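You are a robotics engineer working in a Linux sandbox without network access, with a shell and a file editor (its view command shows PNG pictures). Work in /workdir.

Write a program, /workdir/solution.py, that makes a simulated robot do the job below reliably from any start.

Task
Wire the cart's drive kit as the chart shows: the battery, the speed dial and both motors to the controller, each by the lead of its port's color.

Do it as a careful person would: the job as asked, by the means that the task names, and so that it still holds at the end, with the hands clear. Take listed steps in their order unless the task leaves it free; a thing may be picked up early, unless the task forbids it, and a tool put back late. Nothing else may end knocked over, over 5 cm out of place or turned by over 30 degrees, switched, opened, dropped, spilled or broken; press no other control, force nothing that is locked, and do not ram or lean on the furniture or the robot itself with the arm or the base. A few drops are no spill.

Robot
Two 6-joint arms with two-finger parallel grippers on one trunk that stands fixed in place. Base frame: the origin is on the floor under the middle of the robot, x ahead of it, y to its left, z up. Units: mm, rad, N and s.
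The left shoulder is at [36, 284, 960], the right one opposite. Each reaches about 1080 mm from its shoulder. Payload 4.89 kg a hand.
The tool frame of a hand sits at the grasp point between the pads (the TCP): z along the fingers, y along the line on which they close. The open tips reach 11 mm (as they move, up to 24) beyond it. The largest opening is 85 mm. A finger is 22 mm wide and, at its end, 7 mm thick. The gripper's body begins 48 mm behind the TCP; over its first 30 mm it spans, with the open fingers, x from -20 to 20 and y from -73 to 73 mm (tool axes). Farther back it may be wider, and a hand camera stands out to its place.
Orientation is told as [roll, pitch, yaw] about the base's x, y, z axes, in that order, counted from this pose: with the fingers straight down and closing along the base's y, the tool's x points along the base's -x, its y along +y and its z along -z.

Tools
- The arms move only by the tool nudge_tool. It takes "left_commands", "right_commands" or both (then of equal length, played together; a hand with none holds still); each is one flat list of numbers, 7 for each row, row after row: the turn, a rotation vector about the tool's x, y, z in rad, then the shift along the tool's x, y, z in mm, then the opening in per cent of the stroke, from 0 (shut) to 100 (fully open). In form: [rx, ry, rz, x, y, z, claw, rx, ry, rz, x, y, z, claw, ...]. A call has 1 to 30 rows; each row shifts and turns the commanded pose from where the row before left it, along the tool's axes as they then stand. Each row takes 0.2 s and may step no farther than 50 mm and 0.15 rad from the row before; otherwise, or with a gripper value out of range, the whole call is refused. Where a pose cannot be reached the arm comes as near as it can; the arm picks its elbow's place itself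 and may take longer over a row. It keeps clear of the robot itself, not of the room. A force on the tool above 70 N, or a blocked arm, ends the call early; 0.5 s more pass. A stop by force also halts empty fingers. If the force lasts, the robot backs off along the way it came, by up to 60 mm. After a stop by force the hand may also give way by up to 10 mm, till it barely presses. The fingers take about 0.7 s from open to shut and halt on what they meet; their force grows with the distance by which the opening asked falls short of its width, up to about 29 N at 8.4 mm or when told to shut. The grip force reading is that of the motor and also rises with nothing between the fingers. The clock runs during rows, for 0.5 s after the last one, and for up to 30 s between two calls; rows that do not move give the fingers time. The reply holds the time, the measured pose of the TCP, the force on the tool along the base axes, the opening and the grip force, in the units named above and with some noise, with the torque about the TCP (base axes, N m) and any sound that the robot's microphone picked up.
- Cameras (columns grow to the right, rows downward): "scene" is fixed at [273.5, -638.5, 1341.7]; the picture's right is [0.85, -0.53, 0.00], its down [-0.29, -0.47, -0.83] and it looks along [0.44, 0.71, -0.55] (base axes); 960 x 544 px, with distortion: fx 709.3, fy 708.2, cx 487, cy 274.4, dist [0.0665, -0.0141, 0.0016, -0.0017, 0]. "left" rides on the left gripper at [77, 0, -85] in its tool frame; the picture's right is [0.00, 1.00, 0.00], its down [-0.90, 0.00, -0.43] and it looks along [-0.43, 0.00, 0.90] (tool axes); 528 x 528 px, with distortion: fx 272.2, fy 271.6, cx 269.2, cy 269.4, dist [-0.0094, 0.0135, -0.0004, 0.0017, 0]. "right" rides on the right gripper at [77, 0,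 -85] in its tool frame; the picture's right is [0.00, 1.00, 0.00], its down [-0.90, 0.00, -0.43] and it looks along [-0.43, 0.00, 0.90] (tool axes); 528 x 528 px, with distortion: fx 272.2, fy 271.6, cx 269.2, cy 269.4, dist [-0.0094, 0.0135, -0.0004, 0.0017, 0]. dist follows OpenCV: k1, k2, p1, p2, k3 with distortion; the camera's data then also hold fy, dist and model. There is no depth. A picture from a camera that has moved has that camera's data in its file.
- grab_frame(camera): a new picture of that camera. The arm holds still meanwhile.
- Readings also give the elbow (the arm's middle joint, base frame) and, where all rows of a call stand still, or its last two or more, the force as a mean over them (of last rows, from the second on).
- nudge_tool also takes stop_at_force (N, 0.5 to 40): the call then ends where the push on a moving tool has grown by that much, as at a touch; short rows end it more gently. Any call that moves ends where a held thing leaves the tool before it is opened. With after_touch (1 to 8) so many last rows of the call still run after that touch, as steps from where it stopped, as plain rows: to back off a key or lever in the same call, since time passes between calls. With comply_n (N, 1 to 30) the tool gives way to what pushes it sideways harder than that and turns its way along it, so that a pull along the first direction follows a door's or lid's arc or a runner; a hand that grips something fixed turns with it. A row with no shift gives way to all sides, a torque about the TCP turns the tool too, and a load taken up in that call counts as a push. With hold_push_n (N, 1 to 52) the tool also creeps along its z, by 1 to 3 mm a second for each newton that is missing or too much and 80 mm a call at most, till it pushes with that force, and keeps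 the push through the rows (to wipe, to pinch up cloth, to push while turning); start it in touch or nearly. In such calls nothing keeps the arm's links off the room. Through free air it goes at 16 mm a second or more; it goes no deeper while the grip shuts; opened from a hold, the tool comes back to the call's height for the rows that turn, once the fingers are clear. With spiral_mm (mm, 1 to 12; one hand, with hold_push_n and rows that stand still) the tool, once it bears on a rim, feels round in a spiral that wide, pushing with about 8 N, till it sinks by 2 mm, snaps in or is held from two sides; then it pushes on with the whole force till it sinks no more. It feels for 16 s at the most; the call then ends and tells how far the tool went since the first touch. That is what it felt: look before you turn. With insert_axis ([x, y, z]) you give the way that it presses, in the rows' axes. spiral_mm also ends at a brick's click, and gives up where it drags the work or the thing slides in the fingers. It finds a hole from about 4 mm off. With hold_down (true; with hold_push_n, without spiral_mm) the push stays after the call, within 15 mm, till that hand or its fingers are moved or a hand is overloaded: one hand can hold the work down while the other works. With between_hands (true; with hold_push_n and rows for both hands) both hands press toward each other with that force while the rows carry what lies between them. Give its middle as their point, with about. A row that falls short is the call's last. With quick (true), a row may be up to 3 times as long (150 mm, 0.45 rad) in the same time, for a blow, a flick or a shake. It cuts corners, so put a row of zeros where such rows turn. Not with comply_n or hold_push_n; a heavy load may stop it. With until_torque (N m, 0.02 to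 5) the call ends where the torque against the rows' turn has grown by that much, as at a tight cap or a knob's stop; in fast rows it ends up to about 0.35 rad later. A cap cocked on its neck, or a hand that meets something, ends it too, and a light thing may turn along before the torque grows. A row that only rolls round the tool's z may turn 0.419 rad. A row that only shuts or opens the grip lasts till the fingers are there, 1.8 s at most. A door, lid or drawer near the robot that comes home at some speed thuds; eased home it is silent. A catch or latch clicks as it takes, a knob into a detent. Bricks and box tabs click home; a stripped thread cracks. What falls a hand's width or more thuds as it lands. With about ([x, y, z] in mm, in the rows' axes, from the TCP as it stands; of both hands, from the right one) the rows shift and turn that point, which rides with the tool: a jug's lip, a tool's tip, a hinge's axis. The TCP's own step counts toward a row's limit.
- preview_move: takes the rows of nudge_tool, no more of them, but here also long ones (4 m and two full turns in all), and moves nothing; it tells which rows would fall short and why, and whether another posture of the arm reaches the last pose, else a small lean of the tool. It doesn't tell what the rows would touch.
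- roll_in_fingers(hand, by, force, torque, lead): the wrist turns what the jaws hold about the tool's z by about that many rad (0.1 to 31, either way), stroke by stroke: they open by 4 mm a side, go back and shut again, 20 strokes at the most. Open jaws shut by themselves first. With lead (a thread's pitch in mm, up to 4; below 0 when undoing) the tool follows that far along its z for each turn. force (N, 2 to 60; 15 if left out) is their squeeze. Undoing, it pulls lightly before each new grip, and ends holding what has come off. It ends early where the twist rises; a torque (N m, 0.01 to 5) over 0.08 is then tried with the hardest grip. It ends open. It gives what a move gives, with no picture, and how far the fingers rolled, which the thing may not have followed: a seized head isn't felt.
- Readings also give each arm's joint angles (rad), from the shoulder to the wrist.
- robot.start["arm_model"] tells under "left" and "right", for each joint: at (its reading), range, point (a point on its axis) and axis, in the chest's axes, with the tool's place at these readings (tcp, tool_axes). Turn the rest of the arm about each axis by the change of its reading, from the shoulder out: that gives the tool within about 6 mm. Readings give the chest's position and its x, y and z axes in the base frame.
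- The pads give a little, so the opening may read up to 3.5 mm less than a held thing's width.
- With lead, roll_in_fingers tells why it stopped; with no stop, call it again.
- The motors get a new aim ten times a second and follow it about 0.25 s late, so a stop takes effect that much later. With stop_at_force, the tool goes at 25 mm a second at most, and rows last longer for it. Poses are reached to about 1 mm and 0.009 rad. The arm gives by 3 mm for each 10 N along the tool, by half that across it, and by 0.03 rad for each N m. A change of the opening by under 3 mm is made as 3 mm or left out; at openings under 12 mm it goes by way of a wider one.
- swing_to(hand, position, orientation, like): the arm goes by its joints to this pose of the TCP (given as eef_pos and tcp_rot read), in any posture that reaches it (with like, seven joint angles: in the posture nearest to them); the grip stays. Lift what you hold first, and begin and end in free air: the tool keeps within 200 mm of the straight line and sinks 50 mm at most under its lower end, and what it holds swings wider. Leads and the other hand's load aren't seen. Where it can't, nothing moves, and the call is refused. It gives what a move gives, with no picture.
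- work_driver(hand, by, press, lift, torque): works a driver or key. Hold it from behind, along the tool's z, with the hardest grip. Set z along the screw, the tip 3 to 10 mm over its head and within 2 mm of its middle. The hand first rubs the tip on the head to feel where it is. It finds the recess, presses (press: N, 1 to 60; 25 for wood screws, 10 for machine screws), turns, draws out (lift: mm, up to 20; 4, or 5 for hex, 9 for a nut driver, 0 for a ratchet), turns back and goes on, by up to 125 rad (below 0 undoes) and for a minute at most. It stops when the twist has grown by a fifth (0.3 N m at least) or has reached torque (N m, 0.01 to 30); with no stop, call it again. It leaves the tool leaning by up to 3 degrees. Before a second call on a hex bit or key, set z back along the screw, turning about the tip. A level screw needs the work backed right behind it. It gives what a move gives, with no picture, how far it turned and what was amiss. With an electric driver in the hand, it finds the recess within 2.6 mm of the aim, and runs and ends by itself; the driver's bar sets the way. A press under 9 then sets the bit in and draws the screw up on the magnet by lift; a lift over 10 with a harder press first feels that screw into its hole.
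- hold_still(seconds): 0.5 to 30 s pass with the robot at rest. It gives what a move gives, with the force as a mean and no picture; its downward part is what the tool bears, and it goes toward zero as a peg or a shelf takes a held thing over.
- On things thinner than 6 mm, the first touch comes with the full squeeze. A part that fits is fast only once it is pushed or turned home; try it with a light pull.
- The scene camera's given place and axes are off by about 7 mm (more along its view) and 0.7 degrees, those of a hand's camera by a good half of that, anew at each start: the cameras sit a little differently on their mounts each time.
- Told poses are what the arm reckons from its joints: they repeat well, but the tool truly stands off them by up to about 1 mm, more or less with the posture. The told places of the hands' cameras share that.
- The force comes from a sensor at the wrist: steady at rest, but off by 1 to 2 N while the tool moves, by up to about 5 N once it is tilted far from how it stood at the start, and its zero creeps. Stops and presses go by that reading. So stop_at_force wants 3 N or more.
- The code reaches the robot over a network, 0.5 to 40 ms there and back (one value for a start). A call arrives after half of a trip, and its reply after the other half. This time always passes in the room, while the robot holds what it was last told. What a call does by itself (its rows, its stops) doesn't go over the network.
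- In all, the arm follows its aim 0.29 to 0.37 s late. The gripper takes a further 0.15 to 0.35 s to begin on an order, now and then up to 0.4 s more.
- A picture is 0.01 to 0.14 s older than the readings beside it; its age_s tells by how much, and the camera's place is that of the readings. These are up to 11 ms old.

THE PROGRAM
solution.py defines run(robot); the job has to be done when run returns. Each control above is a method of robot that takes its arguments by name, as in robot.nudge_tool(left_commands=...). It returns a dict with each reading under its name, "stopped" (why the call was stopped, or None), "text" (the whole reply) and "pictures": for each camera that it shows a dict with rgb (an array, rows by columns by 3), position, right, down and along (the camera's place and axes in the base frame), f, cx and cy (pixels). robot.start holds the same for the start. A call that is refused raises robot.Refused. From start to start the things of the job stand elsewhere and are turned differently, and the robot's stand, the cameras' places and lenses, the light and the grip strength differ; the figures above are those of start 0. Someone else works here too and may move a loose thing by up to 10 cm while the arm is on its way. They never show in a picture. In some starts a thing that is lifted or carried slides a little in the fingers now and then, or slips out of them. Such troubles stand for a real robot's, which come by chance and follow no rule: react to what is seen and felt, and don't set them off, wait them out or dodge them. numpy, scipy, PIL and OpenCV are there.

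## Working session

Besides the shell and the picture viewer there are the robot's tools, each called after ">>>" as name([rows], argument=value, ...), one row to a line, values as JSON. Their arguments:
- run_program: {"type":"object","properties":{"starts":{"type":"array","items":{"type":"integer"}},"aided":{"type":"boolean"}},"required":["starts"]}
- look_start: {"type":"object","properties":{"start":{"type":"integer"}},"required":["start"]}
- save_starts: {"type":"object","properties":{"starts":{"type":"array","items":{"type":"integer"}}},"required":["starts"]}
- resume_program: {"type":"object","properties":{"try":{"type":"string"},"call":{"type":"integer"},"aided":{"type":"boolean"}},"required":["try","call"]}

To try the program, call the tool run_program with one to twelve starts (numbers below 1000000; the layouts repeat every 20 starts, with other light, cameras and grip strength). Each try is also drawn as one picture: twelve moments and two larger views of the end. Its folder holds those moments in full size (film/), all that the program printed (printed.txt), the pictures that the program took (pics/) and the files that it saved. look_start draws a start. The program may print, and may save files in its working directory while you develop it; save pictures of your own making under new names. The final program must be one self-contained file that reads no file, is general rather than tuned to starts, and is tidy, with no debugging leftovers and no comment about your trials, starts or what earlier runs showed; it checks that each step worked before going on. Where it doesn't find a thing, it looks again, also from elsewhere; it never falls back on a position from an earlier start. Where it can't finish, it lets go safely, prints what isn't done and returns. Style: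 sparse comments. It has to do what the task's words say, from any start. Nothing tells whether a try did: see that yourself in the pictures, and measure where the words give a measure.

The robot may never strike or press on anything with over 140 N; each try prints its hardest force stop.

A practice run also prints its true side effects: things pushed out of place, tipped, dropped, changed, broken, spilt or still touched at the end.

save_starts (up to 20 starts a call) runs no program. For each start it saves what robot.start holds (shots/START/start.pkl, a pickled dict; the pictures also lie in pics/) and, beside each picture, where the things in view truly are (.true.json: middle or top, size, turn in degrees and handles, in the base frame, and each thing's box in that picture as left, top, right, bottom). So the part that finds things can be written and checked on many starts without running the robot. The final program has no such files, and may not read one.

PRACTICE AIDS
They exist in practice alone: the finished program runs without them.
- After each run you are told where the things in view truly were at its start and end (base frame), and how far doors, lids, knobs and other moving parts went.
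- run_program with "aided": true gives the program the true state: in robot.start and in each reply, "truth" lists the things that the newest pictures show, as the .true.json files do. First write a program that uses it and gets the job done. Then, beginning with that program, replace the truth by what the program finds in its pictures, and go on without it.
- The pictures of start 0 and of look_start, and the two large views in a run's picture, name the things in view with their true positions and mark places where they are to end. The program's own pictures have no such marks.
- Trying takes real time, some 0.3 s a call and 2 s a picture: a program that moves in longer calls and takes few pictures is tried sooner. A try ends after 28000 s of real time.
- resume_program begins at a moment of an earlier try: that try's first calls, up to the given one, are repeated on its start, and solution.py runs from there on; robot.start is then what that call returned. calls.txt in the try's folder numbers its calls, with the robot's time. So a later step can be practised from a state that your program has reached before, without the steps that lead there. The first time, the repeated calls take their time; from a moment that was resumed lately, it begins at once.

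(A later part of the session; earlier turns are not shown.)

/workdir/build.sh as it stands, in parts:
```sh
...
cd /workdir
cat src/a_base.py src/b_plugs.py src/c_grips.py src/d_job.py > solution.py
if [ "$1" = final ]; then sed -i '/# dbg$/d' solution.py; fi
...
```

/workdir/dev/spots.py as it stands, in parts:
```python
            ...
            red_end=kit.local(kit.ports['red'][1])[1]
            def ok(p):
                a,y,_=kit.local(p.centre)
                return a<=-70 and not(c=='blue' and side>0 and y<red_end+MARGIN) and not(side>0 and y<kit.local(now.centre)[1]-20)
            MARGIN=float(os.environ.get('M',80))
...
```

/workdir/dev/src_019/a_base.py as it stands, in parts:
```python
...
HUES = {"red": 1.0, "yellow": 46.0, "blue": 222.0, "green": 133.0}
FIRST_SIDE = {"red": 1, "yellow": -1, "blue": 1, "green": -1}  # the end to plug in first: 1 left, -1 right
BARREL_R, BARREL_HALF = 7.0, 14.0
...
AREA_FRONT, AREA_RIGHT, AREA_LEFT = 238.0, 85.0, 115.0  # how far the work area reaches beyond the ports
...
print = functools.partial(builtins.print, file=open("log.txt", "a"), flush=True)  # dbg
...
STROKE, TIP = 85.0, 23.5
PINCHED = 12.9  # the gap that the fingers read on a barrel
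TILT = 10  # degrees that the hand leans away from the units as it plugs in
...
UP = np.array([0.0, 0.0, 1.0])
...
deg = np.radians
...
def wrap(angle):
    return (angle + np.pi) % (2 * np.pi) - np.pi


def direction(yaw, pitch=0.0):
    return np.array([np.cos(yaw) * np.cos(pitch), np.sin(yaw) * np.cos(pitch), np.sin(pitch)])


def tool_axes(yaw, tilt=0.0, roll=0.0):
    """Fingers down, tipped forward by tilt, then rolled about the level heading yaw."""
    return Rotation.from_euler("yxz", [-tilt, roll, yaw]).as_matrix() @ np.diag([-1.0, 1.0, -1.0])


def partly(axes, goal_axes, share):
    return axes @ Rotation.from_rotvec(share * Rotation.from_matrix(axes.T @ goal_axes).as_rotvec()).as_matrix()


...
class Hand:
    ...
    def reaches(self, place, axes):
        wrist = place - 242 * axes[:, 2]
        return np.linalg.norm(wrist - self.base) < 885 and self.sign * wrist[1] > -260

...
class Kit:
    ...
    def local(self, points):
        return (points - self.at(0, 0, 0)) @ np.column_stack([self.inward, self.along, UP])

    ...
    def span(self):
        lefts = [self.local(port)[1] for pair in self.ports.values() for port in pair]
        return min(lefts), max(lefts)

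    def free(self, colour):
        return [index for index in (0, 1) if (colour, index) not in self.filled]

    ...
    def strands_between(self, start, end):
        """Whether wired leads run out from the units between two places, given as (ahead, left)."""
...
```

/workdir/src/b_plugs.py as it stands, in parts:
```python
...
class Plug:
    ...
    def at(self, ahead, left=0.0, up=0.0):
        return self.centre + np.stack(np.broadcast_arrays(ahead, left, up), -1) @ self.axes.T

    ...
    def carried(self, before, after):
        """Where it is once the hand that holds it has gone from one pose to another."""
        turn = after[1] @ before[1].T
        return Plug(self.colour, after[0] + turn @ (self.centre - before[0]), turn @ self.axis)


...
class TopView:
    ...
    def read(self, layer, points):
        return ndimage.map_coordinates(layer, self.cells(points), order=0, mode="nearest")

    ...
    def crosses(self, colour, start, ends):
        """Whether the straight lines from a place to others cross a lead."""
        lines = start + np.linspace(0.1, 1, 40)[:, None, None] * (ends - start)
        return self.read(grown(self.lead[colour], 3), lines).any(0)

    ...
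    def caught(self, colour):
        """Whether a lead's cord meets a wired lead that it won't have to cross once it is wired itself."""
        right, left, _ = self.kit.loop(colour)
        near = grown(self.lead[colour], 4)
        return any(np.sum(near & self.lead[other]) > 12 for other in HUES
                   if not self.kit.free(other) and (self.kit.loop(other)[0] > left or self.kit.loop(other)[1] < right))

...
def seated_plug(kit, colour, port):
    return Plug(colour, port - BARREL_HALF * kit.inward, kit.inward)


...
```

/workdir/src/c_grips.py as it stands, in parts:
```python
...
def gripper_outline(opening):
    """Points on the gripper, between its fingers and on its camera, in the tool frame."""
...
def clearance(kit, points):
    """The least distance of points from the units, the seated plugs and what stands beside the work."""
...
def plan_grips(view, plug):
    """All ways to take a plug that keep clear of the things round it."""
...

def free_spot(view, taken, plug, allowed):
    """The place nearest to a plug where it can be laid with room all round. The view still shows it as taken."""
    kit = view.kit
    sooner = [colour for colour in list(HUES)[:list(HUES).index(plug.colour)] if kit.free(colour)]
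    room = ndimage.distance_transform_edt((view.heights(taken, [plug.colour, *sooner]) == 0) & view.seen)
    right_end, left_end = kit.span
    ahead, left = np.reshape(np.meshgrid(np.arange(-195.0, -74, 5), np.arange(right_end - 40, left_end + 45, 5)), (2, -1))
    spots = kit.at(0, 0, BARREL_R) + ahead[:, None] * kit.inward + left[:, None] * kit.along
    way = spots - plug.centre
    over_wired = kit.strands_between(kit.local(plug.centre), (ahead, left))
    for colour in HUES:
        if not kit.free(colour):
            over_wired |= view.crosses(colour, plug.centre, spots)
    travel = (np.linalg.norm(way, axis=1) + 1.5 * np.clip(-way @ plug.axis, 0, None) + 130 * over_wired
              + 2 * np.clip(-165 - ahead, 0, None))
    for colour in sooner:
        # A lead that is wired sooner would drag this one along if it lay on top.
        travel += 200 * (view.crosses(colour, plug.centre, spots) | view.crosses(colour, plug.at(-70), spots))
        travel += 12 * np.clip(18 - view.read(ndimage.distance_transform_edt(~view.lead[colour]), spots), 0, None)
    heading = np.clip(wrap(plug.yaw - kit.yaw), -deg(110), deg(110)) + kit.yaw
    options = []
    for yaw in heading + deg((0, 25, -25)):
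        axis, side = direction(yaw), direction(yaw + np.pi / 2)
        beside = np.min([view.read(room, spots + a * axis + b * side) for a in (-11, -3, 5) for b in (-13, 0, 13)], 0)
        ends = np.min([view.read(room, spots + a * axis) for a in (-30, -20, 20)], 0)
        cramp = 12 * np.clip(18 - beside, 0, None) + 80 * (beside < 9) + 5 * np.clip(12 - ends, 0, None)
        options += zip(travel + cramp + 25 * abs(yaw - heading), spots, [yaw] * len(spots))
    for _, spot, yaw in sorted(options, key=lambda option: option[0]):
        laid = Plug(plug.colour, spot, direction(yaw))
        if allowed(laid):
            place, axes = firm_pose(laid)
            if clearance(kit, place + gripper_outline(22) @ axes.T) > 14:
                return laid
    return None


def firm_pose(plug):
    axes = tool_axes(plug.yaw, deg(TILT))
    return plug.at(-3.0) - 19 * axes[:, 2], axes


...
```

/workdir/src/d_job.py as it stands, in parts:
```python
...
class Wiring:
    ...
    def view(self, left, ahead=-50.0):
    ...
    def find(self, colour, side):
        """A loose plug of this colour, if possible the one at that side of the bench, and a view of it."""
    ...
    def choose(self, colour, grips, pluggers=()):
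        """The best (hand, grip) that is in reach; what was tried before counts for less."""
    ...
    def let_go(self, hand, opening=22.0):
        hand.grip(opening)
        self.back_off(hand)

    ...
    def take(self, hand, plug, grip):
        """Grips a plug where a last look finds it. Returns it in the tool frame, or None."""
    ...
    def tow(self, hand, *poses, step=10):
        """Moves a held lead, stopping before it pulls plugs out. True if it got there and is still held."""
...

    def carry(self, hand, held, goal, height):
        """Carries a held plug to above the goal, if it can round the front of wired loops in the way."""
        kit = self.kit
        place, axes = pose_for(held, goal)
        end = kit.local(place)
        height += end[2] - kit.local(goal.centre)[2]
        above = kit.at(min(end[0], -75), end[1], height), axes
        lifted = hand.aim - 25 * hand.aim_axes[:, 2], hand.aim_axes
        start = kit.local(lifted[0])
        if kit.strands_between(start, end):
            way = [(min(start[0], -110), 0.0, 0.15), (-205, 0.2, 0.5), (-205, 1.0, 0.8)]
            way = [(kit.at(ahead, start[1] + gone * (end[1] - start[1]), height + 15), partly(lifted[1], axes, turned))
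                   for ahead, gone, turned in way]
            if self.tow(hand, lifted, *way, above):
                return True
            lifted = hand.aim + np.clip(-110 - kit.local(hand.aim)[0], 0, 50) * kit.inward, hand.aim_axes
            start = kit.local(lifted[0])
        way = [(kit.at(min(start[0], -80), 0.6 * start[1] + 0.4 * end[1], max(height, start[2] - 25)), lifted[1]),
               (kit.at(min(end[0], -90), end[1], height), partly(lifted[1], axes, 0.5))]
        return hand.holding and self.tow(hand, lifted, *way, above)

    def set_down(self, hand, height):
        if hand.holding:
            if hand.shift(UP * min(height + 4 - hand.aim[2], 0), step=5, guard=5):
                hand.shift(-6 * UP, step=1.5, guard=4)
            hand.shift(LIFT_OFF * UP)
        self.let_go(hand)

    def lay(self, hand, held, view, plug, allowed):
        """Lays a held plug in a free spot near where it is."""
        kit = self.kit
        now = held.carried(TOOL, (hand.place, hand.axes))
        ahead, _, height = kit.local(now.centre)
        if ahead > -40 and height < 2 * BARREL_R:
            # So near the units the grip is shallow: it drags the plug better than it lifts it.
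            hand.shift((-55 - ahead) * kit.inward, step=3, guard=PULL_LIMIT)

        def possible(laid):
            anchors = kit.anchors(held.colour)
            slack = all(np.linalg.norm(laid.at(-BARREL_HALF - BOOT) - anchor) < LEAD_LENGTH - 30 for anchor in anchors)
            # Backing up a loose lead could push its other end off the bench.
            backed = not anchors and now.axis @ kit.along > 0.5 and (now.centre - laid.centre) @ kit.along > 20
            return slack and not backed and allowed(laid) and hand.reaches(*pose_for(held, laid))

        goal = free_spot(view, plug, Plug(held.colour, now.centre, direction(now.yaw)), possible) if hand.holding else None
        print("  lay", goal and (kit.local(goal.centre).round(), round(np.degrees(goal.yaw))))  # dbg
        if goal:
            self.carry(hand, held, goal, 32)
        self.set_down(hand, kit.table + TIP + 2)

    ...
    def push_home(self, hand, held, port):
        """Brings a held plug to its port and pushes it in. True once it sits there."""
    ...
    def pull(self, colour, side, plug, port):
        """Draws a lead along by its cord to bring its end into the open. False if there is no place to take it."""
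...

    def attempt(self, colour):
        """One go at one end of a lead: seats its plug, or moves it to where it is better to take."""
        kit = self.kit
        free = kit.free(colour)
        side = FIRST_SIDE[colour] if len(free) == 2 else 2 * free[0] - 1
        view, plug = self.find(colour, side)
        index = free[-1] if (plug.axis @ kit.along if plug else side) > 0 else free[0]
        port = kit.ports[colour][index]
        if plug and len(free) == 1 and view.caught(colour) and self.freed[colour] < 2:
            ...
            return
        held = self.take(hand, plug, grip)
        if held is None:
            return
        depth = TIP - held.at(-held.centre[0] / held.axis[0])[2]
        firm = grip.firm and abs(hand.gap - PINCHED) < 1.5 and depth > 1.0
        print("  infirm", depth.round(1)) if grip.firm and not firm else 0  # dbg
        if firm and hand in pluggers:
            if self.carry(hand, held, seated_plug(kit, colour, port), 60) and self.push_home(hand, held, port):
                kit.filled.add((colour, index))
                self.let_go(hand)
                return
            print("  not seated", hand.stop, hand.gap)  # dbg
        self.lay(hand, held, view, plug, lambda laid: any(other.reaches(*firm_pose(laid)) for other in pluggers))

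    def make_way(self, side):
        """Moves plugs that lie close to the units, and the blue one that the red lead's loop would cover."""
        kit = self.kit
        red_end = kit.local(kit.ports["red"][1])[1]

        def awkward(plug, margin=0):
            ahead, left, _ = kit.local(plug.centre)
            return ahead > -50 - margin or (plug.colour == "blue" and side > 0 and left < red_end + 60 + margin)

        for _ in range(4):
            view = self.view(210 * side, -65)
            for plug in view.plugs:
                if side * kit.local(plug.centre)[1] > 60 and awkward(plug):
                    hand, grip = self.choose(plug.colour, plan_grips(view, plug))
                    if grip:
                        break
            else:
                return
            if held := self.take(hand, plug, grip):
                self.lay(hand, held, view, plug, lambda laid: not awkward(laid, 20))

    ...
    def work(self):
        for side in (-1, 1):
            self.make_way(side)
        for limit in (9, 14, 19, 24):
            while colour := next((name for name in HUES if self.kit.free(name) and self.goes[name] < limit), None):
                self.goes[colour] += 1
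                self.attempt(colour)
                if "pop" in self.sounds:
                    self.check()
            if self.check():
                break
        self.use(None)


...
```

View /workdir/v/a.jpg

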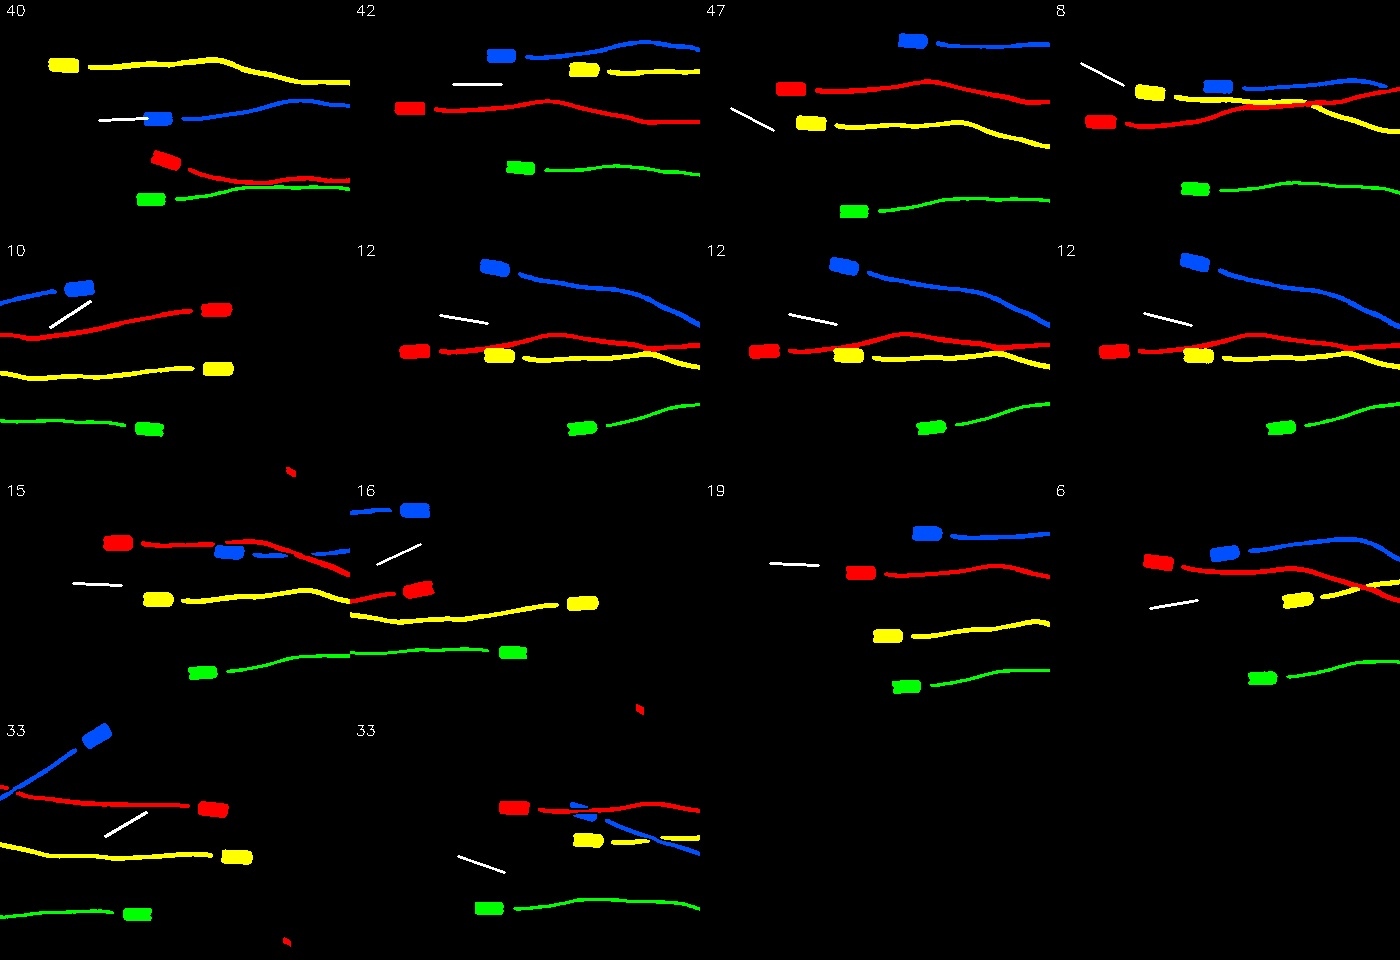

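```bash
cd /workdir && python - <<'E'
def sub(path, old, new):
    s=open(path).read(); assert s.count(old)==1,(path,old,s.count(old)); open(path,'w').write(s.replace(old,new))
b='src/b_plugs.py'; c='src/c_grips.py'; d='src/d_job.py'
s=open(c).read()
a=s.index("def free_spot(")
s=s[:a]+'''def free_spot(view, taken, plug, allowed):
    """The place nearest to a plug where it can be laid with room all round. The view still shows it as taken."""
    kit = view.kit
    sooner = [colour for colour in list(HUES)[:list(HUES).index(plug.colour)] if kit.free(colour)]
    heights = view.heights(taken, [plug.colour, *sooner])
    room = ndimage.distance_transform_edt((heights == 0) & view.seen)
    from_plugs = ndimage.distance_transform_edt(heights < 2 * BARREL_R)
    right_end, left_end = kit.span
    ahead, left = (grid.ravel() for grid in np.mgrid[-195:-59:5, right_end - 40:left_end + 45:5])
    spots = kit.at(0, 0, BARREL_R) + ahead[:, None] * kit.inward + left[:, None] * kit.along
    way = spots - plug.centre
    over_wired = kit.strands_between(kit.local(plug.centre), (ahead, left))
    for colour in HUES:
        if not kit.free(colour):
            over_wired |= view.crosses(colour, plug.centre, spots)
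    cost = (np.linalg.norm(way, axis=1) + 1.5 * np.clip(-way @ plug.axis, 0, None) + 130 * over_wired
            + 2 * np.clip(-165 - ahead, 0, None) + 3 * np.clip(ahead + 80, 0, None))
    for colour in sooner:
        # A lead that is wired sooner would drag this one along if it lay on top.
        cost += 200 * (view.crosses(colour, plug.centre, spots) | view.crosses(colour, plug.at(-70), spots))
        cost += 12 * np.clip(18 - view.read(ndimage.distance_transform_edt(~view.lead[colour]), spots), 0, None)
    heading = np.clip(wrap(plug.yaw - kit.yaw), -deg(110), deg(110)) + kit.yaw
    options = []
    for yaw in heading + deg((0, 25, -25)):
        axis, side = direction(yaw), direction(yaw + np.pi / 2)
        beside = np.min([view.read(room, spots + a * axis + b * side) for a in (-11, -3, 5) for b in (-13, 0, 13)], 0)
        ends = np.min([view.read(room, spots + a * axis) for a in (-30, -20, 20)], 0)
        behind = np.min([view.read(from_plugs, spots + a * axis) for a in (-40, -55, -70)], 0)
        cramp = (12 * np.clip(18 - beside, 0, None) + 80 * (beside < 9) + 5 * np.clip(12 - ends, 0, None)
                 + 10 * np.clip(16 - behind, 0, None))
        options += zip(cost + cramp + 40 * abs(yaw - heading), spots, [yaw] * len(spots))
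    options.sort(key=lambda option: option[0])
    return next(filter(allowed, (Plug(plug.colour, spot, direction(yaw)) for _, spot, yaw in options)), None)


def room_for(kit, place, axes):
    return clearance(kit, place + gripper_outline(22) @ axes.T)


def firm_pose(plug):
    axes = tool_axes(plug.yaw, deg(TILT))
    return plug.at(-3.0) - 19 * axes[:, 2], axes


def pose_for(held, goal, roll=0.0):
    """The hand's pose that brings a plug, given in the tool frame, to the goal."""
    back = held.axis[0] > 0
    forward = -held.axis if back else held.axis
    axes = tool_axes(goal.yaw + back * np.pi, np.arctan2(forward[2], -forward[0]), roll)
    return goal.centre - axes @ held.centre, axes


def laying_pose(kit, held, goal):
    """The most upright pose that lays a held plug at the goal clear of the units, or None."""
    poses = (pose_for(held, goal, roll) for roll in deg((0, 8, -8, 15, -15)))
    return next((pose for pose in poses if room_for(kit, *pose) > 7), None)
'''
open(c,'w').write(s)

s=open(d).read()
a=s.index("    def carry("); e=s.index("    def set_down(")
s=s[:a]+'''    def carry(self, hand, place, axes):
        """Carries a held plug to a pose, if it can round the front of wired loops in the way."""
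        kit = self.kit
        lifted = hand.aim - 25 * hand.aim_axes[:, 2], hand.aim_axes
        start, end = kit.local(lifted[0]), kit.local(place)
        if kit.strands_between(start, end):
            way = [(min(start[0], -110), 0.0, 0.15), (-205, 0.2, 0.5), (-205, 1.0, 0.8)]
            way = [(kit.at(ahead, start[1] + gone * (end[1] - start[1]), end[2] + 15), partly(lifted[1], axes, turned))
                   for ahead, gone, turned in way]
            if self.tow(hand, lifted, *way, (place, axes)):
                return True
            lifted = hand.aim + np.clip(-110 - kit.local(hand.aim)[0], 0, 50) * kit.inward, hand.aim_axes
            start = kit.local(lifted[0])
        near = max(end[0], -75)
        way = [(kit.at(min(start[0], near - 5), 0.6 * start[1] + 0.4 * end[1], max(end[2], start[2] - 25)), lifted[1]),
               (kit.at(min(end[0], near - 15), end[1], end[2]), partly(lifted[1], axes, 0.5))]
        return hand.holding and self.tow(hand, lifted, *way, (place, axes))

'''+s[e:]
open(d,'w').write(s)
sub(d,'''            return slack and not backed and allowed(laid) and hand.reaches(*pose_for(held, laid))
''','''            pose = slack and not backed and allowed(laid) and laying_pose(kit, held, laid)
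            return pose and hand.reaches(*pose)
''')
sub(d,'''            self.carry(hand, held, goal, 32)
''','''            place, axes = laying_pose(kit, held, goal)
            self.carry(hand, place + 25 * UP, axes)
''')
sub(d,'''            if self.carry(hand, held, seated_plug(kit, colour, port), 60) and self.push_home(hand, held, port):
''','''            home, axes = pose_for(held, seated_plug(kit, colour, port))
            if self.carry(hand, home - 55 * kit.inward + 24 * UP, axes) and self.push_home(hand, held, port):
''')
sub(d,'''        self.lay(hand, held, view, plug, lambda laid: any(other.reaches(*firm_pose(laid)) for other in pluggers))
''','''
        def handy(laid):
            pose = firm_pose(laid)
            return any(other.reaches(*pose) for other in pluggers) and room_for(kit, *pose) > 14

        self.lay(hand, held, view, plug, handy)
''')
sub(d,'''            return ahead > -50 - margin or (plug.colour == "blue" and side > 0 and left < red_end + 60 + margin)
''','''            return ahead > -50 or (plug.colour == "blue" and side > 0 and left < red_end + 60 + margin)
''')
s=open('dev/spots.py').read()
s=s.replace("return a<=-70 and not","return S.laying_pose(kit,held,p) and not").replace("            def ok(p):","            held=plug.carried(S.firm_pose(plug),S.TOOL)\n            def ok(p):")
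open('dev/spots.py','w').write(s)
E
./build.sh; rm -f log.txt
python dev/spots.py runs/019_start4* runs/017_start{8,10,11,12,15,16,19} runs/016_start{3,4,5,6} runs/018_start3{3,8}
```

```text
runs/019_start40 blue [-119.  209.] old [-120.0, 243.0] new [-120.  243.] 92
runs/019_start42 blue [-56. 218.] old [-75.0, 252.0] new [-80. 242.] 90
runs/019_start47 blue [ -44. -258.] old [-85.0, -263.0] new [ -80. -258.] -90
runs/019_start47 blue [-41. 157.] old [-165.0, 247.0] new [-60. 247.] 87
runs/017_start8 blue [-87. 202.] old [-160.0, 272.0] new [-60. 247.] 113
runs/017_start10 blue [ -49. -126.] old [-170.0, -247.0] new [ -70. -132.] -82
runs/017_start11 blue [-24. 298.] old [-80.0, 307.0] new [-75. 302.] 86
runs/017_start12 blue [ -33. -169.] old [-75.0, -183.0] new [ -80. -178.] -115
runs/017_start12 blue [-29. 226.] old [-75.0, 262.0] new [-80. 257.] 80
runs/017_start12 blue [-27. 226.] old [-75.0, 262.0] new [-80. 257.] 78
runs/017_start12 blue [-23. 224.] old [-75.0, 262.0] new [-80. 252.] 76
runs/017_start15 blue [-73. 141.] old [-155.0, 242.0] new [-105.  272.] 112
runs/017_start16 blue [ -31. -114.] old [-75.0, -163.0] new [ -70. -118.] -90
runs/017_start19 blue [ -47. -270.] old [-85.0, -278.0] new [ -80. -273.] -113
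runs/017_start19 blue [-54. 145.] old [-130.0, 247.0] new [-80. 272.] 114
runs/016_start3 blue [-41. 230.] old [-80.0, 283.0] new [-65. 243.] 87
runs/016_start6 yellow [ -45. -295.] old [-80.0, -303.0] new [ -75. -298.] -79
runs/016_start6 blue [-74. 192.] old [-125.0, 242.0] new [-60. 312.] 99
runs/018_start33 blue [ -17. -149.] old [-170.0, -253.0] new [ -65. -153.] -59
runs/018_start33 blue [-93. 141.] old [-125.0, 242.0] new [-145.  242.] 71
```

View /workdir/v/a.jpg

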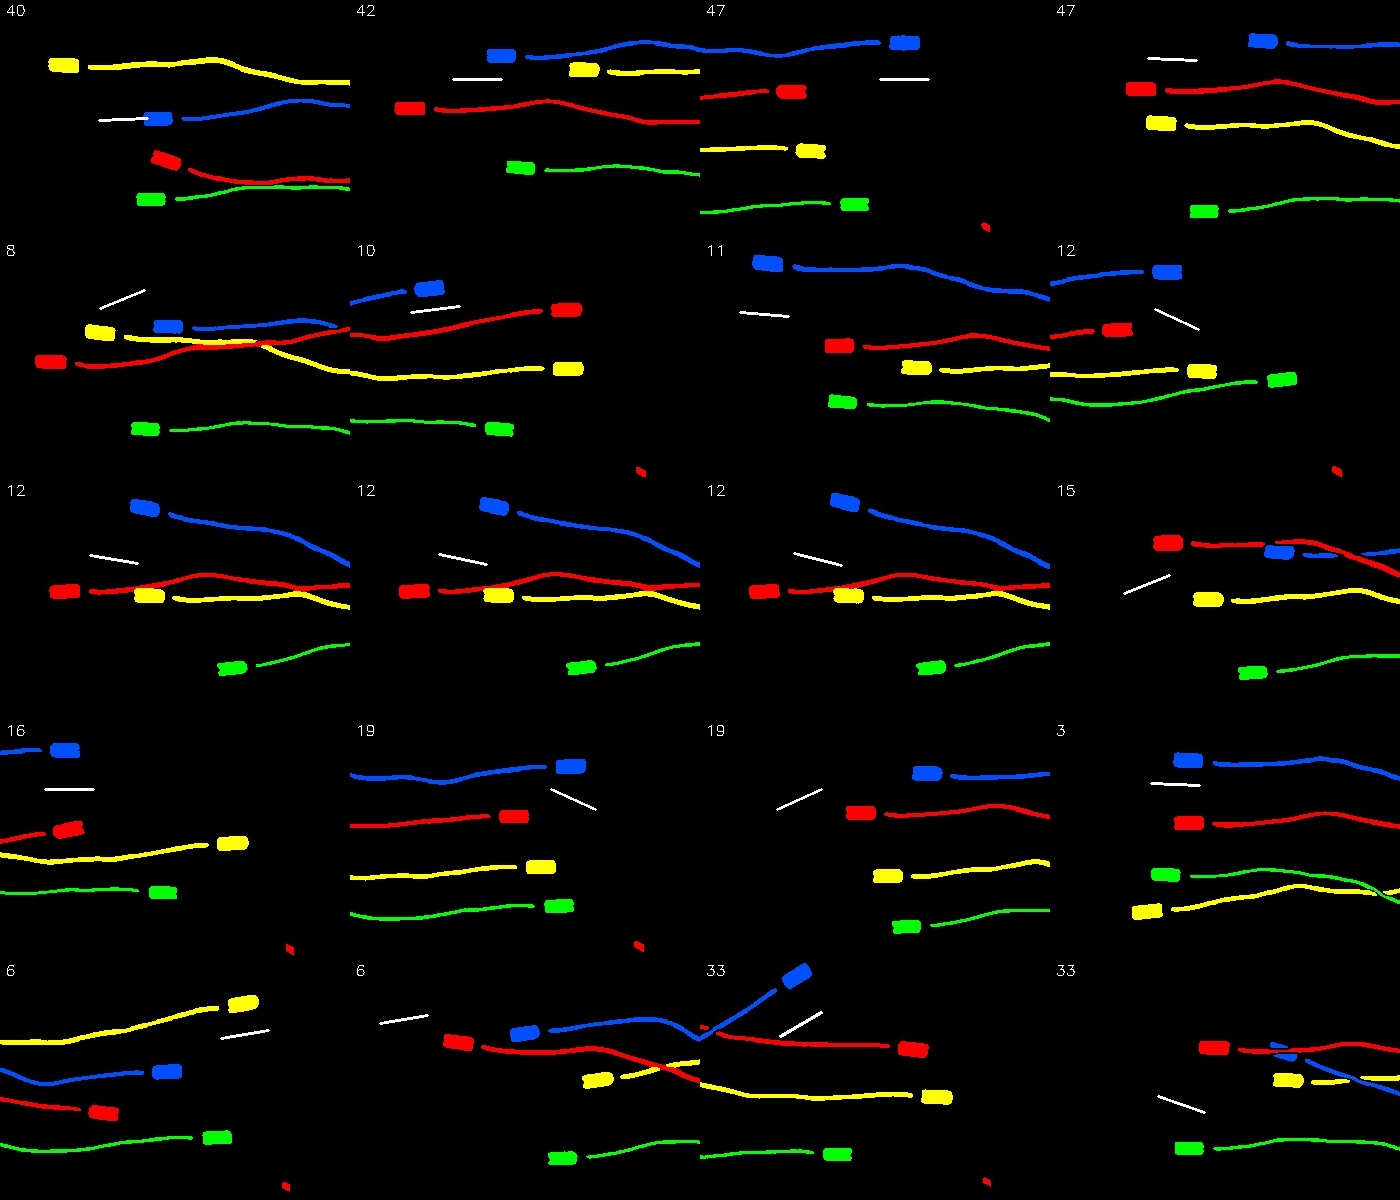

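```bash
cd /workdir && python - <<'E'
def sub(path, old, new):
    s=open(path).read(); assert s.count(old)==1,(path,old,s.count(old)); open(path,'w').write(s.replace(old,new))
a_='src/a_base.py'; d='src/d_job.py'
sub(a_,'''    def free(self, colour):
''','''    def near_edge(self, point):
        ahead, left, _ = self.local(point)
        return ahead < 50 - AREA_FRONT or left < self.span[0] + 50 - AREA_RIGHT

    def free(self, colour):
''')
s=open(d).read()
a=s.index("    def attempt("); e=s.index("    def make_way(")
s=s[:a]+'''    def plug_in(self, hand, held, colour, index):
        kit = self.kit
        port = kit.ports[colour][index]
        home, axes = pose_for(held, seated_plug(kit, colour, port))
        if self.carry(hand, home - 55 * kit.inward + 24 * UP, axes) and self.push_home(hand, held, port):
            kit.filled.add((colour, index))
            self.let_go(hand)
            return True
        print("  not seated", hand.stop, hand.gap)  # dbg
        return False

    def attempt(self, colour, wary):
        """One go at one end of a lead: seats its plug, or moves it to a better place. False if it can't be taken."""
        kit = self.kit
        free = kit.free(colour)
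        side = FIRST_SIDE[colour] if len(free) == 2 else 2 * free[0] - 1
        view, plug = self.find(colour, side)
        index = free[-1] if (plug.axis @ kit.along if plug else side) > 0 else free[0]
        port = kit.ports[colour][index]
        if plug and len(free) == 1 and view.caught(colour) and self.freed[colour] < 2:
            self.freed[colour] += 1
            print("  caught")  # dbg
            if self.pull(colour, side, plug, port):
                return True
        grips = plan_grips(view, plug) if plug else []
        if plug and wary and kit.near_edge(plug.centre):
            grips = [grip for grip in grips if grip.score > 3]
        pluggers = [hand for hand in self.hands if hand.reaches(*firm_pose(seated_plug(kit, colour, port)))]
        hand, grip = self.choose(colour, grips, pluggers)
        if grip is None:
            return self.pull(colour, side, plug, port)

        def handy(laid):
            pose = firm_pose(laid)
            return any(other.reaches(*pose) for other in pluggers) and room_for(kit, *pose) > 14

        if held := self.take(hand, plug, grip):
            depth = TIP - held.at(-held.centre[0] / held.axis[0])[2]
            firm = grip.firm and abs(hand.gap - PINCHED) < 1.5 and depth > 1.0
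            print("  infirm", depth.round(1)) if grip.firm and not firm else 0  # dbg
            if not (firm and hand in pluggers and self.plug_in(hand, held, colour, index)):
                self.lay(hand, held, view, plug, handy)
        return True

'''+s[e:]
open(d,'w').write(s)
sub(d,'''        for limit in (9, 14, 19, 24):
''','''        for turn, limit in enumerate((9, 14, 19, 24)):
''')
sub(d,'''                self.attempt(colour)
''','''                if not self.attempt(colour, wary=turn == 0):
                    self.goes[colour] = limit
''')
E
./build.sh; rm -f log.txt
```

```text
(no output)
```

>>> run_program(starts=[67,68,70,73,75,66,79,61])

```text
start 67: the program ran to its end; ended at 696 s after 388 calls; force stops 0; side effects: none; picture: runs/020_start67/film.png
truly, at the start (base frame, mm): red lead middle [696.0, 58.0, 743.0]; red plug middle [699.0, 270.0, 746.0], turned 180.0 degrees; red plug middle [697.0, -153.0, 746.0], turned 0.0 degrees; yellow lead middle [651.0, 39.0, 743.0]; yellow plug middle [665.0, 250.0, 747.0], turned 175.0 degrees; yellow plug middle [638.0, -172.0, 747.0], turned -4.0 degrees; blue lead middle [745.0, -53.0, 743.0]; blue plug middle [744.0, 159.0, 747.0], turned 0.0 degrees; blue plug middle [746.0, -265.0, 747.0], turned 0.0 degrees; green lead middle [583.0, -4.0, 743.0]; green plug middle [577.0, 208.0, 746.0], turned 1.0 degrees; green plug middle [584.0, -216.0, 746.0], turned -179.0 degrees; new bag bracket middle [710.0, 385.0, 765.0], turned -6.0 degrees; star knob middle [625.0, 460.0, 749.0], turned -90.0 degrees
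truly, at the end (base frame, mm): red lead middle [681.0, 136.0, 758.0]; red plug middle [776.0, 155.0, 776.0], turned 90.0 degrees; red plug middle [776.0, 53.0, 776.0], turned 90.0 degrees; yellow lead middle [683.0, -107.0, 759.0]; yellow plug middle [776.0, 9.0, 776.0], turned -92.0 degrees; yellow plug middle [775.0, -160.0, 776.0], turned -89.0 degrees; blue lead middle [700.0, 115.0, 756.0]; blue plug middle [776.0, 265.0, 776.0], turned 91.0 degrees; blue plug middle [776.0, -35.0, 776.0], turned 87.0 degrees; green lead middle [671.0, -180.0, 758.0]; green plug middle [776.0, -79.0, 776.0], turned -91.0 degrees; green plug middle [776.0, -265.0, 776.0], turned -88.0 degrees; new bag bracket middle [710.0, 385.0, 765.0], turned -6.0 degrees; cracked bag bracket middle [840.0, 575.0, 765.0], turned -90.0 degrees; bag rest leaflet middle [1009.0, 585.0, 873.0], turned -90.0 degrees
wired 8 grips 16

start 68: the program ran to its end; ended at 614 s after 327 calls; force stops 0; side effects: none; picture: runs/020_start68/film.png
truly, at the start (base frame, mm): red lead middle [776.0, 30.0, 743.0]; red plug middle [804.0, 240.0, 746.0], turned 173.0 degrees; red plug middle [752.0, -180.0, 746.0], turned -7.0 degrees; yellow lead middle [720.0, 1.0, 743.0]; yellow plug middle [746.0, 211.0, 747.0], turned 173.0 degrees; yellow plug middle [694.0, -210.0, 747.0], turned -7.0 degrees; blue lead middle [746.0, -68.0, 743.0]; blue plug middle [755.0, 143.0, 747.0], turned -2.0 degrees; blue plug middle [738.0, -280.0, 747.0], turned -2.0 degrees; green lead middle [643.0, -45.0, 743.0]; green plug middle [650.0, 166.0, 746.0], turned -2.0 degrees; green plug middle [633.0, -257.0, 746.0], turned 178.0 degrees; new bag bracket middle [760.0, 335.0, 765.0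], turned -6.0 degrees
truly, at the end (base frame, mm): red lead middle [716.0, 40.0, 757.0]; red plug middle [826.0, 105.0, 776.0], turned 89.0 degrees; red plug middle [826.0, 3.0, 776.0], turned 91.0 degrees; yellow lead middle [721.0, -141.0, 758.0]; yellow plug middle [826.0, -41.0, 776.0], turned -90.0 degrees; yellow plug middle [825.0, -210.0, 776.0], turned -91.0 degrees; blue lead middle [747.0, 63.0, 757.0]; blue plug middle [826.0, 215.0, 776.0], turned -91.0 degrees; blue plug middle [826.0, -85.0, 776.0], turned -90.0 degrees; green lead middle [721.0, -231.0, 759.0]; green plug middle [826.0, -129.0, 776.0], turned -91.0 degrees; green plug middle [825.0, -315.0, 776.0], turned -87.0 degrees; new bag bracket middle [760.0, 335.0, 765.0], turned -6.0 degrees; cracked bag bracket middle [890.0, 525.0, 765.0], turned -90.0 degrees
wired 8 grips 14

start 70: the program ran to its end; ended at 517 s after 282 calls; force stops 0; side effects: none; picture: runs/020_start70/film.png
truly, at the start (base frame, mm): red lead middle [699.0, -60.0, 743.0]; red plug middle [692.0, 152.0, 746.0], turned -180.0 degrees; red plug middle [718.0, -271.0, 746.0], turned 2.0 degrees; yellow lead middle [657.0, -61.0, 743.0]; yellow plug middle [655.0, 151.0, 747.0], turned -179.0 degrees; yellow plug middle [659.0, -272.0, 747.0], turned 1.0 degrees; blue lead middle [719.0, 75.0, 743.0]; blue plug middle [692.0, 283.0, 747.0], turned 10.0 degrees; blue plug middle [739.0, -135.0, 747.0], turned -172.0 degrees; green lead middle [621.0, 6.0, 743.0]; green plug middle [638.0, 217.0, 746.0], turned -5.0 degrees; green plug middle [599.0, -205.0, 746.0], turned 175.0 degrees
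truly, at the end (base frame, mm): red lead middle [666.0, 92.0, 757.0]; red plug middle [776.0, 155.0, 776.0], turned 89.0 degrees; red plug middle [776.0, 53.0, 776.0], turned 90.0 degrees; yellow lead middle [670.0, -88.0, 758.0]; yellow plug middle [776.0, 9.0, 776.0], turned -90.0 degrees; yellow plug middle [776.0, -161.0, 776.0], turned -90.0 degrees; blue lead middle [700.0, 114.0, 755.0]; blue plug middle [776.0, 265.0, 776.0], turned 91.0 degrees; blue plug middle [776.0, -35.0, 776.0], turned 90.0 degrees; green lead middle [684.0, -202.0, 759.0]; green plug middle [776.0, -79.0, 776.0], turned -94.0 degrees; green plug middle [776.0, -265.0, 776.0], turned -90.0 degrees; star knob middle [625.0, 460.0, 749.0], turned -90.0 degrees; new bag bracket middle [710.0, 385.0, 765.0], turned -6.0 degrees; cracked bag bracket middle [840.0, 575.0, 765.0], turned -90.0 degrees; bag rest leaflet middle [1009.0, 585.0, 873.0], turned -90.0 degrees
wired 8 grips 11

start 73: the program ran to its end; ended at 605 s after 332 calls; force stops 0; side effects: none; picture: runs/020_start73/film.png
truly, at the start (base frame, mm): red lead middle [724.0, -61.0, 743.0]; red plug middle [754.0, 149.0, 746.0], turned 173.0 degrees; red plug middle [700.0, -271.0, 746.0], turned -7.0 degrees; yellow lead middle [662.0, -83.0, 743.0]; yellow plug middle [672.0, 129.0, 747.0], turned 176.0 degrees; yellow plug middle [652.0, -294.0, 747.0], turned -3.0 degrees; blue lead middle [712.0, 40.0, 744.0]; blue plug middle [704.0, 250.0, 746.0], turned -179.0 degrees; blue plug middle [772.0, -156.0, 746.0], turned 31.0 degrees; green lead middle [600.0, 15.0, 743.0]; green plug middle [601.0, 227.0, 746.0], turned -1.0 degrees; green plug middle [595.0, -197.0, 746.0], turned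 179.0 degrees; new bag bracket middle [710.0, 385.0, 765.0], turned -6.0 degrees; star knob middle [625.0, 460.0, 749.0], turned -90.0 degrees; star knob middle [625.0, 520.0, 749.0], turned -90.0 degrees
truly, at the end (base frame, mm): red lead middle [694.0, 66.0, 759.0]; red plug middle [774.0, 155.0, 776.0], turned 89.0 degrees; red plug middle [776.0, 53.0, 776.0], turned 90.0 degrees; yellow lead middle [670.0, -81.0, 758.0]; yellow plug middle [776.0, 9.0, 776.0], turned 91.0 degrees; yellow plug middle [776.0, -160.0, 776.0], turned 89.0 degrees; blue lead middle [698.0, 114.0, 758.0]; blue plug middle [776.0, 265.0, 776.0], turned 91.0 degrees; blue plug middle [776.0, -35.0, 776.0], turned 91.0 degrees; green lead middle [671.0, -179.0, 759.0]; green plug middle [776.0, -79.0, 776.0], turned -93.0 degrees; green plug middle [775.0, -265.0, 776.0], turned -88.0 degrees; star knob middle [625.0, 460.0, 749.0], turned -90.0 degrees; new bag bracket middle [710.0, 385.0, 765.0], turned -6.0 degrees; cracked bag bracket middle [840.0, 575.0, 765.0], turned -90.0 degrees; bag rest leaflet middle [1009.0, 585.0, 873.0], turned -90.0 degrees
wired 8 grips 14

start 75: the program ran to its end; ended at 622 s after 348 calls; force stops 0; side effects: none; picture: runs/020_start75/film.png
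truly, at the start (base frame, mm): red lead middle [731.0, 83.0, 743.0]; red plug middle [720.0, 295.0, 746.0], turned -176.0 degrees; red plug middle [748.0, -128.0, 746.0], turned 4.0 degrees; yellow lead middle [665.0, -7.0, 743.0]; yellow plug middle [668.0, 204.0, 747.0], turned 179.0 degrees; yellow plug middle [664.0, -219.0, 747.0], turned -1.0 degrees; blue lead middle [700.0, -78.0, 743.0]; blue plug middle [718.0, 133.0, 747.0], turned -5.0 degrees; blue plug middle [683.0, -289.0, 747.0], turned -5.0 degrees; green lead middle [608.0, -51.0, 743.0]; green plug middle [595.0, 160.0, 746.0], turned 3.0 degrees; green plug middle [617.0, -263.0, 746.0], turned -177.0 degrees; new bag bracket middle [710.0, 385.0, 765.0], turned -6.0 degrees; star knob middle [625.0, 460.0, 749.0], turned -90.0 degrees; star knob middle [625.0, 520.0, 749.0], turned -90.0 degrees
truly, at the end (base frame, mm): red lead middle [667.0, 87.0, 757.0]; red plug middle [776.0, 155.0, 776.0], turned 89.0 degrees; red plug middle [776.0, 53.0, 776.0], turned 91.0 degrees; yellow lead middle [672.0, -89.0, 756.0]; yellow plug middle [776.0, 9.0, 776.0], turned 91.0 degrees; yellow plug middle [776.0, -160.0, 776.0], turned 91.0 degrees; blue lead middle [700.0, 114.0, 755.0]; blue plug middle [776.0, 265.0, 776.0], turned 90.0 degrees; blue plug middle [776.0, -35.0, 776.0], turned 90.0 degrees; green lead middle [671.0, -181.0, 758.0]; green plug middle [776.0, -79.0, 776.0], turned -89.0 degrees; green plug middle [776.0, -265.0, 776.0], turned -90.0 degrees; star knob middle [625.0, 460.0, 749.0], turned -90.0 degrees; new bag bracket middle [710.0, 385.0, 765.0], turned -6.0 degrees; star knob middle [625.0, 520.0, 749.0], turned -90.0 degrees; clamp plate middle [625.0, 625.0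, 744.0], turned -90.0 degrees
wired 8 grips 15

start 66: the program ran to its end; ended at 736 s after 413 calls; force stops 0; side effects: none; picture: runs/020_start66/film.png
truly, at the start (base frame, mm): red lead middle [748.0, -30.0, 743.0]; red plug middle [752.0, 182.0, 746.0], turned 180.0 degrees; red plug middle [749.0, -241.0, 746.0], turned 0.0 degrees; yellow lead middle [709.0, -192.0, 744.0]; yellow plug middle [668.0, 15.0, 746.0], turned 9.0 degrees; yellow plug middle [746.0, -401.0, 746.0], turned -170.0 degrees; blue lead middle [698.0, -120.0, 743.0]; blue plug middle [715.0, 85.0, 747.0], turned -172.0 degrees; blue plug middle [678.0, -326.0, 747.0], turned 2.0 degrees; green lead middle [603.0, -164.0, 743.0]; green plug middle [591.0, 47.0, 746.0], turned 3.0 degrees; green plug middle [612.0, -376.0, 746.0], turned -177.0 degrees; new bag bracket middle [710.0, 285.0, 765.0], turned -6.0 degrees; star knob middle [625.0, 360.0, 749.0], turned -90.0 degrees; star knob middle [625.0, 420.0, 749.0], turned -90.0 degrees
truly, at the end (base frame, mm): red lead middle [673.0, -26.0, 756.0]; red plug middle [776.0, 55.0, 776.0], turned 90.0 degrees; red plug middle [776.0, -47.0, 776.0], turned 92.0 degrees; yellow lead middle [669.0, -186.0, 758.0]; yellow plug middle [776.0, -91.0, 776.0], turned -90.0 degrees; yellow plug middle [775.0, -260.0, 775.0], turned -95.0 degrees; blue lead middle [697.0, 14.0, 757.0]; blue plug middle [776.0, 165.0, 776.0], turned -90.0 degrees; blue plug middle [776.0, -135.0, 776.0], turned -89.0 degrees; green lead middle [672.0, -284.0, 759.0]; green plug middle [776.0, -179.0, 776.0], turned -93.0 degrees; green plug middle [776.0, -365.0, 776.0], turned -90.0 degrees; new bag bracket middle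 [710.0, 285.0, 765.0], turned -6.0 degrees; cracked bag bracket middle [840.0, 475.0, 765.0], turned -90.0 degrees; bag rest leaflet middle [1009.0, 485.0, 873.0], turned -90.0 degrees
wired 8 grips 19

start 79: the program ran to its end; ended at 571 s after 306 calls; force stops 0; side effects: none; picture: runs/020_start79/film.png
truly, at the start (base frame, mm): red lead middle [692.0, -9.0, 743.0]; red plug middle [696.0, 203.0, 746.0], turned 180.0 degrees; red plug middle [693.0, -221.0, 746.0], turned 0.0 degrees; yellow lead middle [637.0, -35.0, 743.0]; yellow plug middle [633.0, 176.0, 747.0], turned -179.0 degrees; yellow plug middle [642.0, -247.0, 747.0], turned 1.0 degrees; blue lead middle [736.0, -64.0, 743.0]; blue plug middle [730.0, 147.0, 747.0], turned 2.0 degrees; blue plug middle [743.0, -276.0, 747.0], turned 2.0 degrees; green lead middle [594.0, -54.0, 743.0]; green plug middle [582.0, 158.0, 746.0], turned 3.0 degrees; green plug middle [603.0, -265.0, 746.0], turned -177.0 degrees; new bag bracket middle [710.0, 385.0, 765.0], turned -6.0 degrees; star knob middle [625.0, 460.0, 749.0], turned -90.0 degrees; star knob middle [625.0, 520.0, 749.0], turned -90.0 degrees
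truly, at the end (base frame, mm): red lead middle [691.0, 54.0, 759.0]; red plug middle [776.0, 154.0, 776.0], turned 90.0 degrees; red plug middle [776.0, 53.0, 776.0], turned 91.0 degrees; yellow lead middle [680.0, -102.0, 757.0]; yellow plug middle [776.0, 9.0, 776.0], turned 90.0 degrees; yellow plug middle [775.0, -161.0, 776.0], turned 93.0 degrees; blue lead middle [700.0, 113.0, 755.0]; blue plug middle [776.0, 265.0, 776.0], turned 91.0 degrees; blue plug middle [776.0, -35.0, 776.0], turned 88.0 degrees; green lead middle [670.0, -178.0, 759.0]; green plug middle [776.0, -79.0, 776.0], turned -92.0 degrees; green plug middle [776.0, -265.0, 776.0], turned -91.0 degrees; star knob middle [625.0, 460.0, 749.0], turned -90.0 degrees; new bag bracket middle [710.0, 385.0, 765.0], turned -6.0 degrees; cracked bag bracket middle [840.0, 575.0, 765.0], turned -90.0 degrees; bag rest leaflet middle [1009.0, 585.0, 873.0], turned -90.0 degrees
wired 8 grips 12

start 61: the program ran to its end; ended at 507 s after 280 calls; force stops 0; side effects: none; picture: runs/020_start61/film.png
truly, at the start (base frame, mm): red lead middle [677.0, -38.0, 743.0]; red plug middle [678.0, 174.0, 746.0], turned -179.0 degrees; red plug middle [682.0, -249.0, 746.0], turned 1.0 degrees; yellow lead middle [634.0, 79.0, 743.0]; yellow plug middle [622.0, 290.0, 747.0], turned -177.0 degrees; yellow plug middle [647.0, -132.0, 747.0], turned 3.0 degrees; blue lead middle [728.0, 90.0, 743.0]; blue plug middle [713.0, 301.0, 747.0], turned 4.0 degrees; blue plug middle [744.0, -122.0, 747.0], turned 4.0 degrees; green lead middle [601.0, -1.0, 743.0]; green plug middle [582.0, 209.0, 746.0], turned 5.0 degrees; green plug middle [616.0, -213.0, 746.0], turned -175.0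 degrees; new bag bracket middle [710.0, 385.0, 765.0], turned -6.0 degrees; star knob middle [625.0, 460.0, 749.0], turned -90.0 degrees; star knob middle [625.0, 520.0, 749.0], turned -90.0 degrees; clamp plate middle [625.0, 625.0, 744.0], turned -90.0 degrees
truly, at the end (base frame, mm): red lead middle [666.0, 91.0, 757.0]; red plug middle [776.0, 155.0, 776.0], turned 89.0 degrees; red plug middle [776.0, 53.0, 776.0], turned 92.0 degrees; yellow lead middle [672.0, -92.0, 756.0]; yellow plug middle [776.0, 9.0, 775.0], turned -84.0 degrees; yellow plug middle [776.0, -160.0, 776.0], turned 91.0 degrees; blue lead middle [700.0, 115.0, 755.0]; blue plug middle [776.0, 265.0, 776.0], turned 89.0 degrees; blue plug middle [776.0, -35.0, 776.0], turned 90.0 degrees; green lead middle [671.0, -181.0, 758.0]; green plug middle [776.0, -79.0, 776.0], turned -90.0 degrees; green plug middle [776.0, -265.0, 776.0], turned -90.0 degrees; star knob middle [625.0, 460.0, 749.0], turned -90.0 degrees; new bag bracket middle [710.0, 385.0, 765.0], turned -6.0 degrees; star knob middle [625.0, 520.0, 749.0], turned -90.0 degrees; clamp plate middle [625.0, 625.0, 744.0], turned -90.0 degrees
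wired 8 grips 11
```

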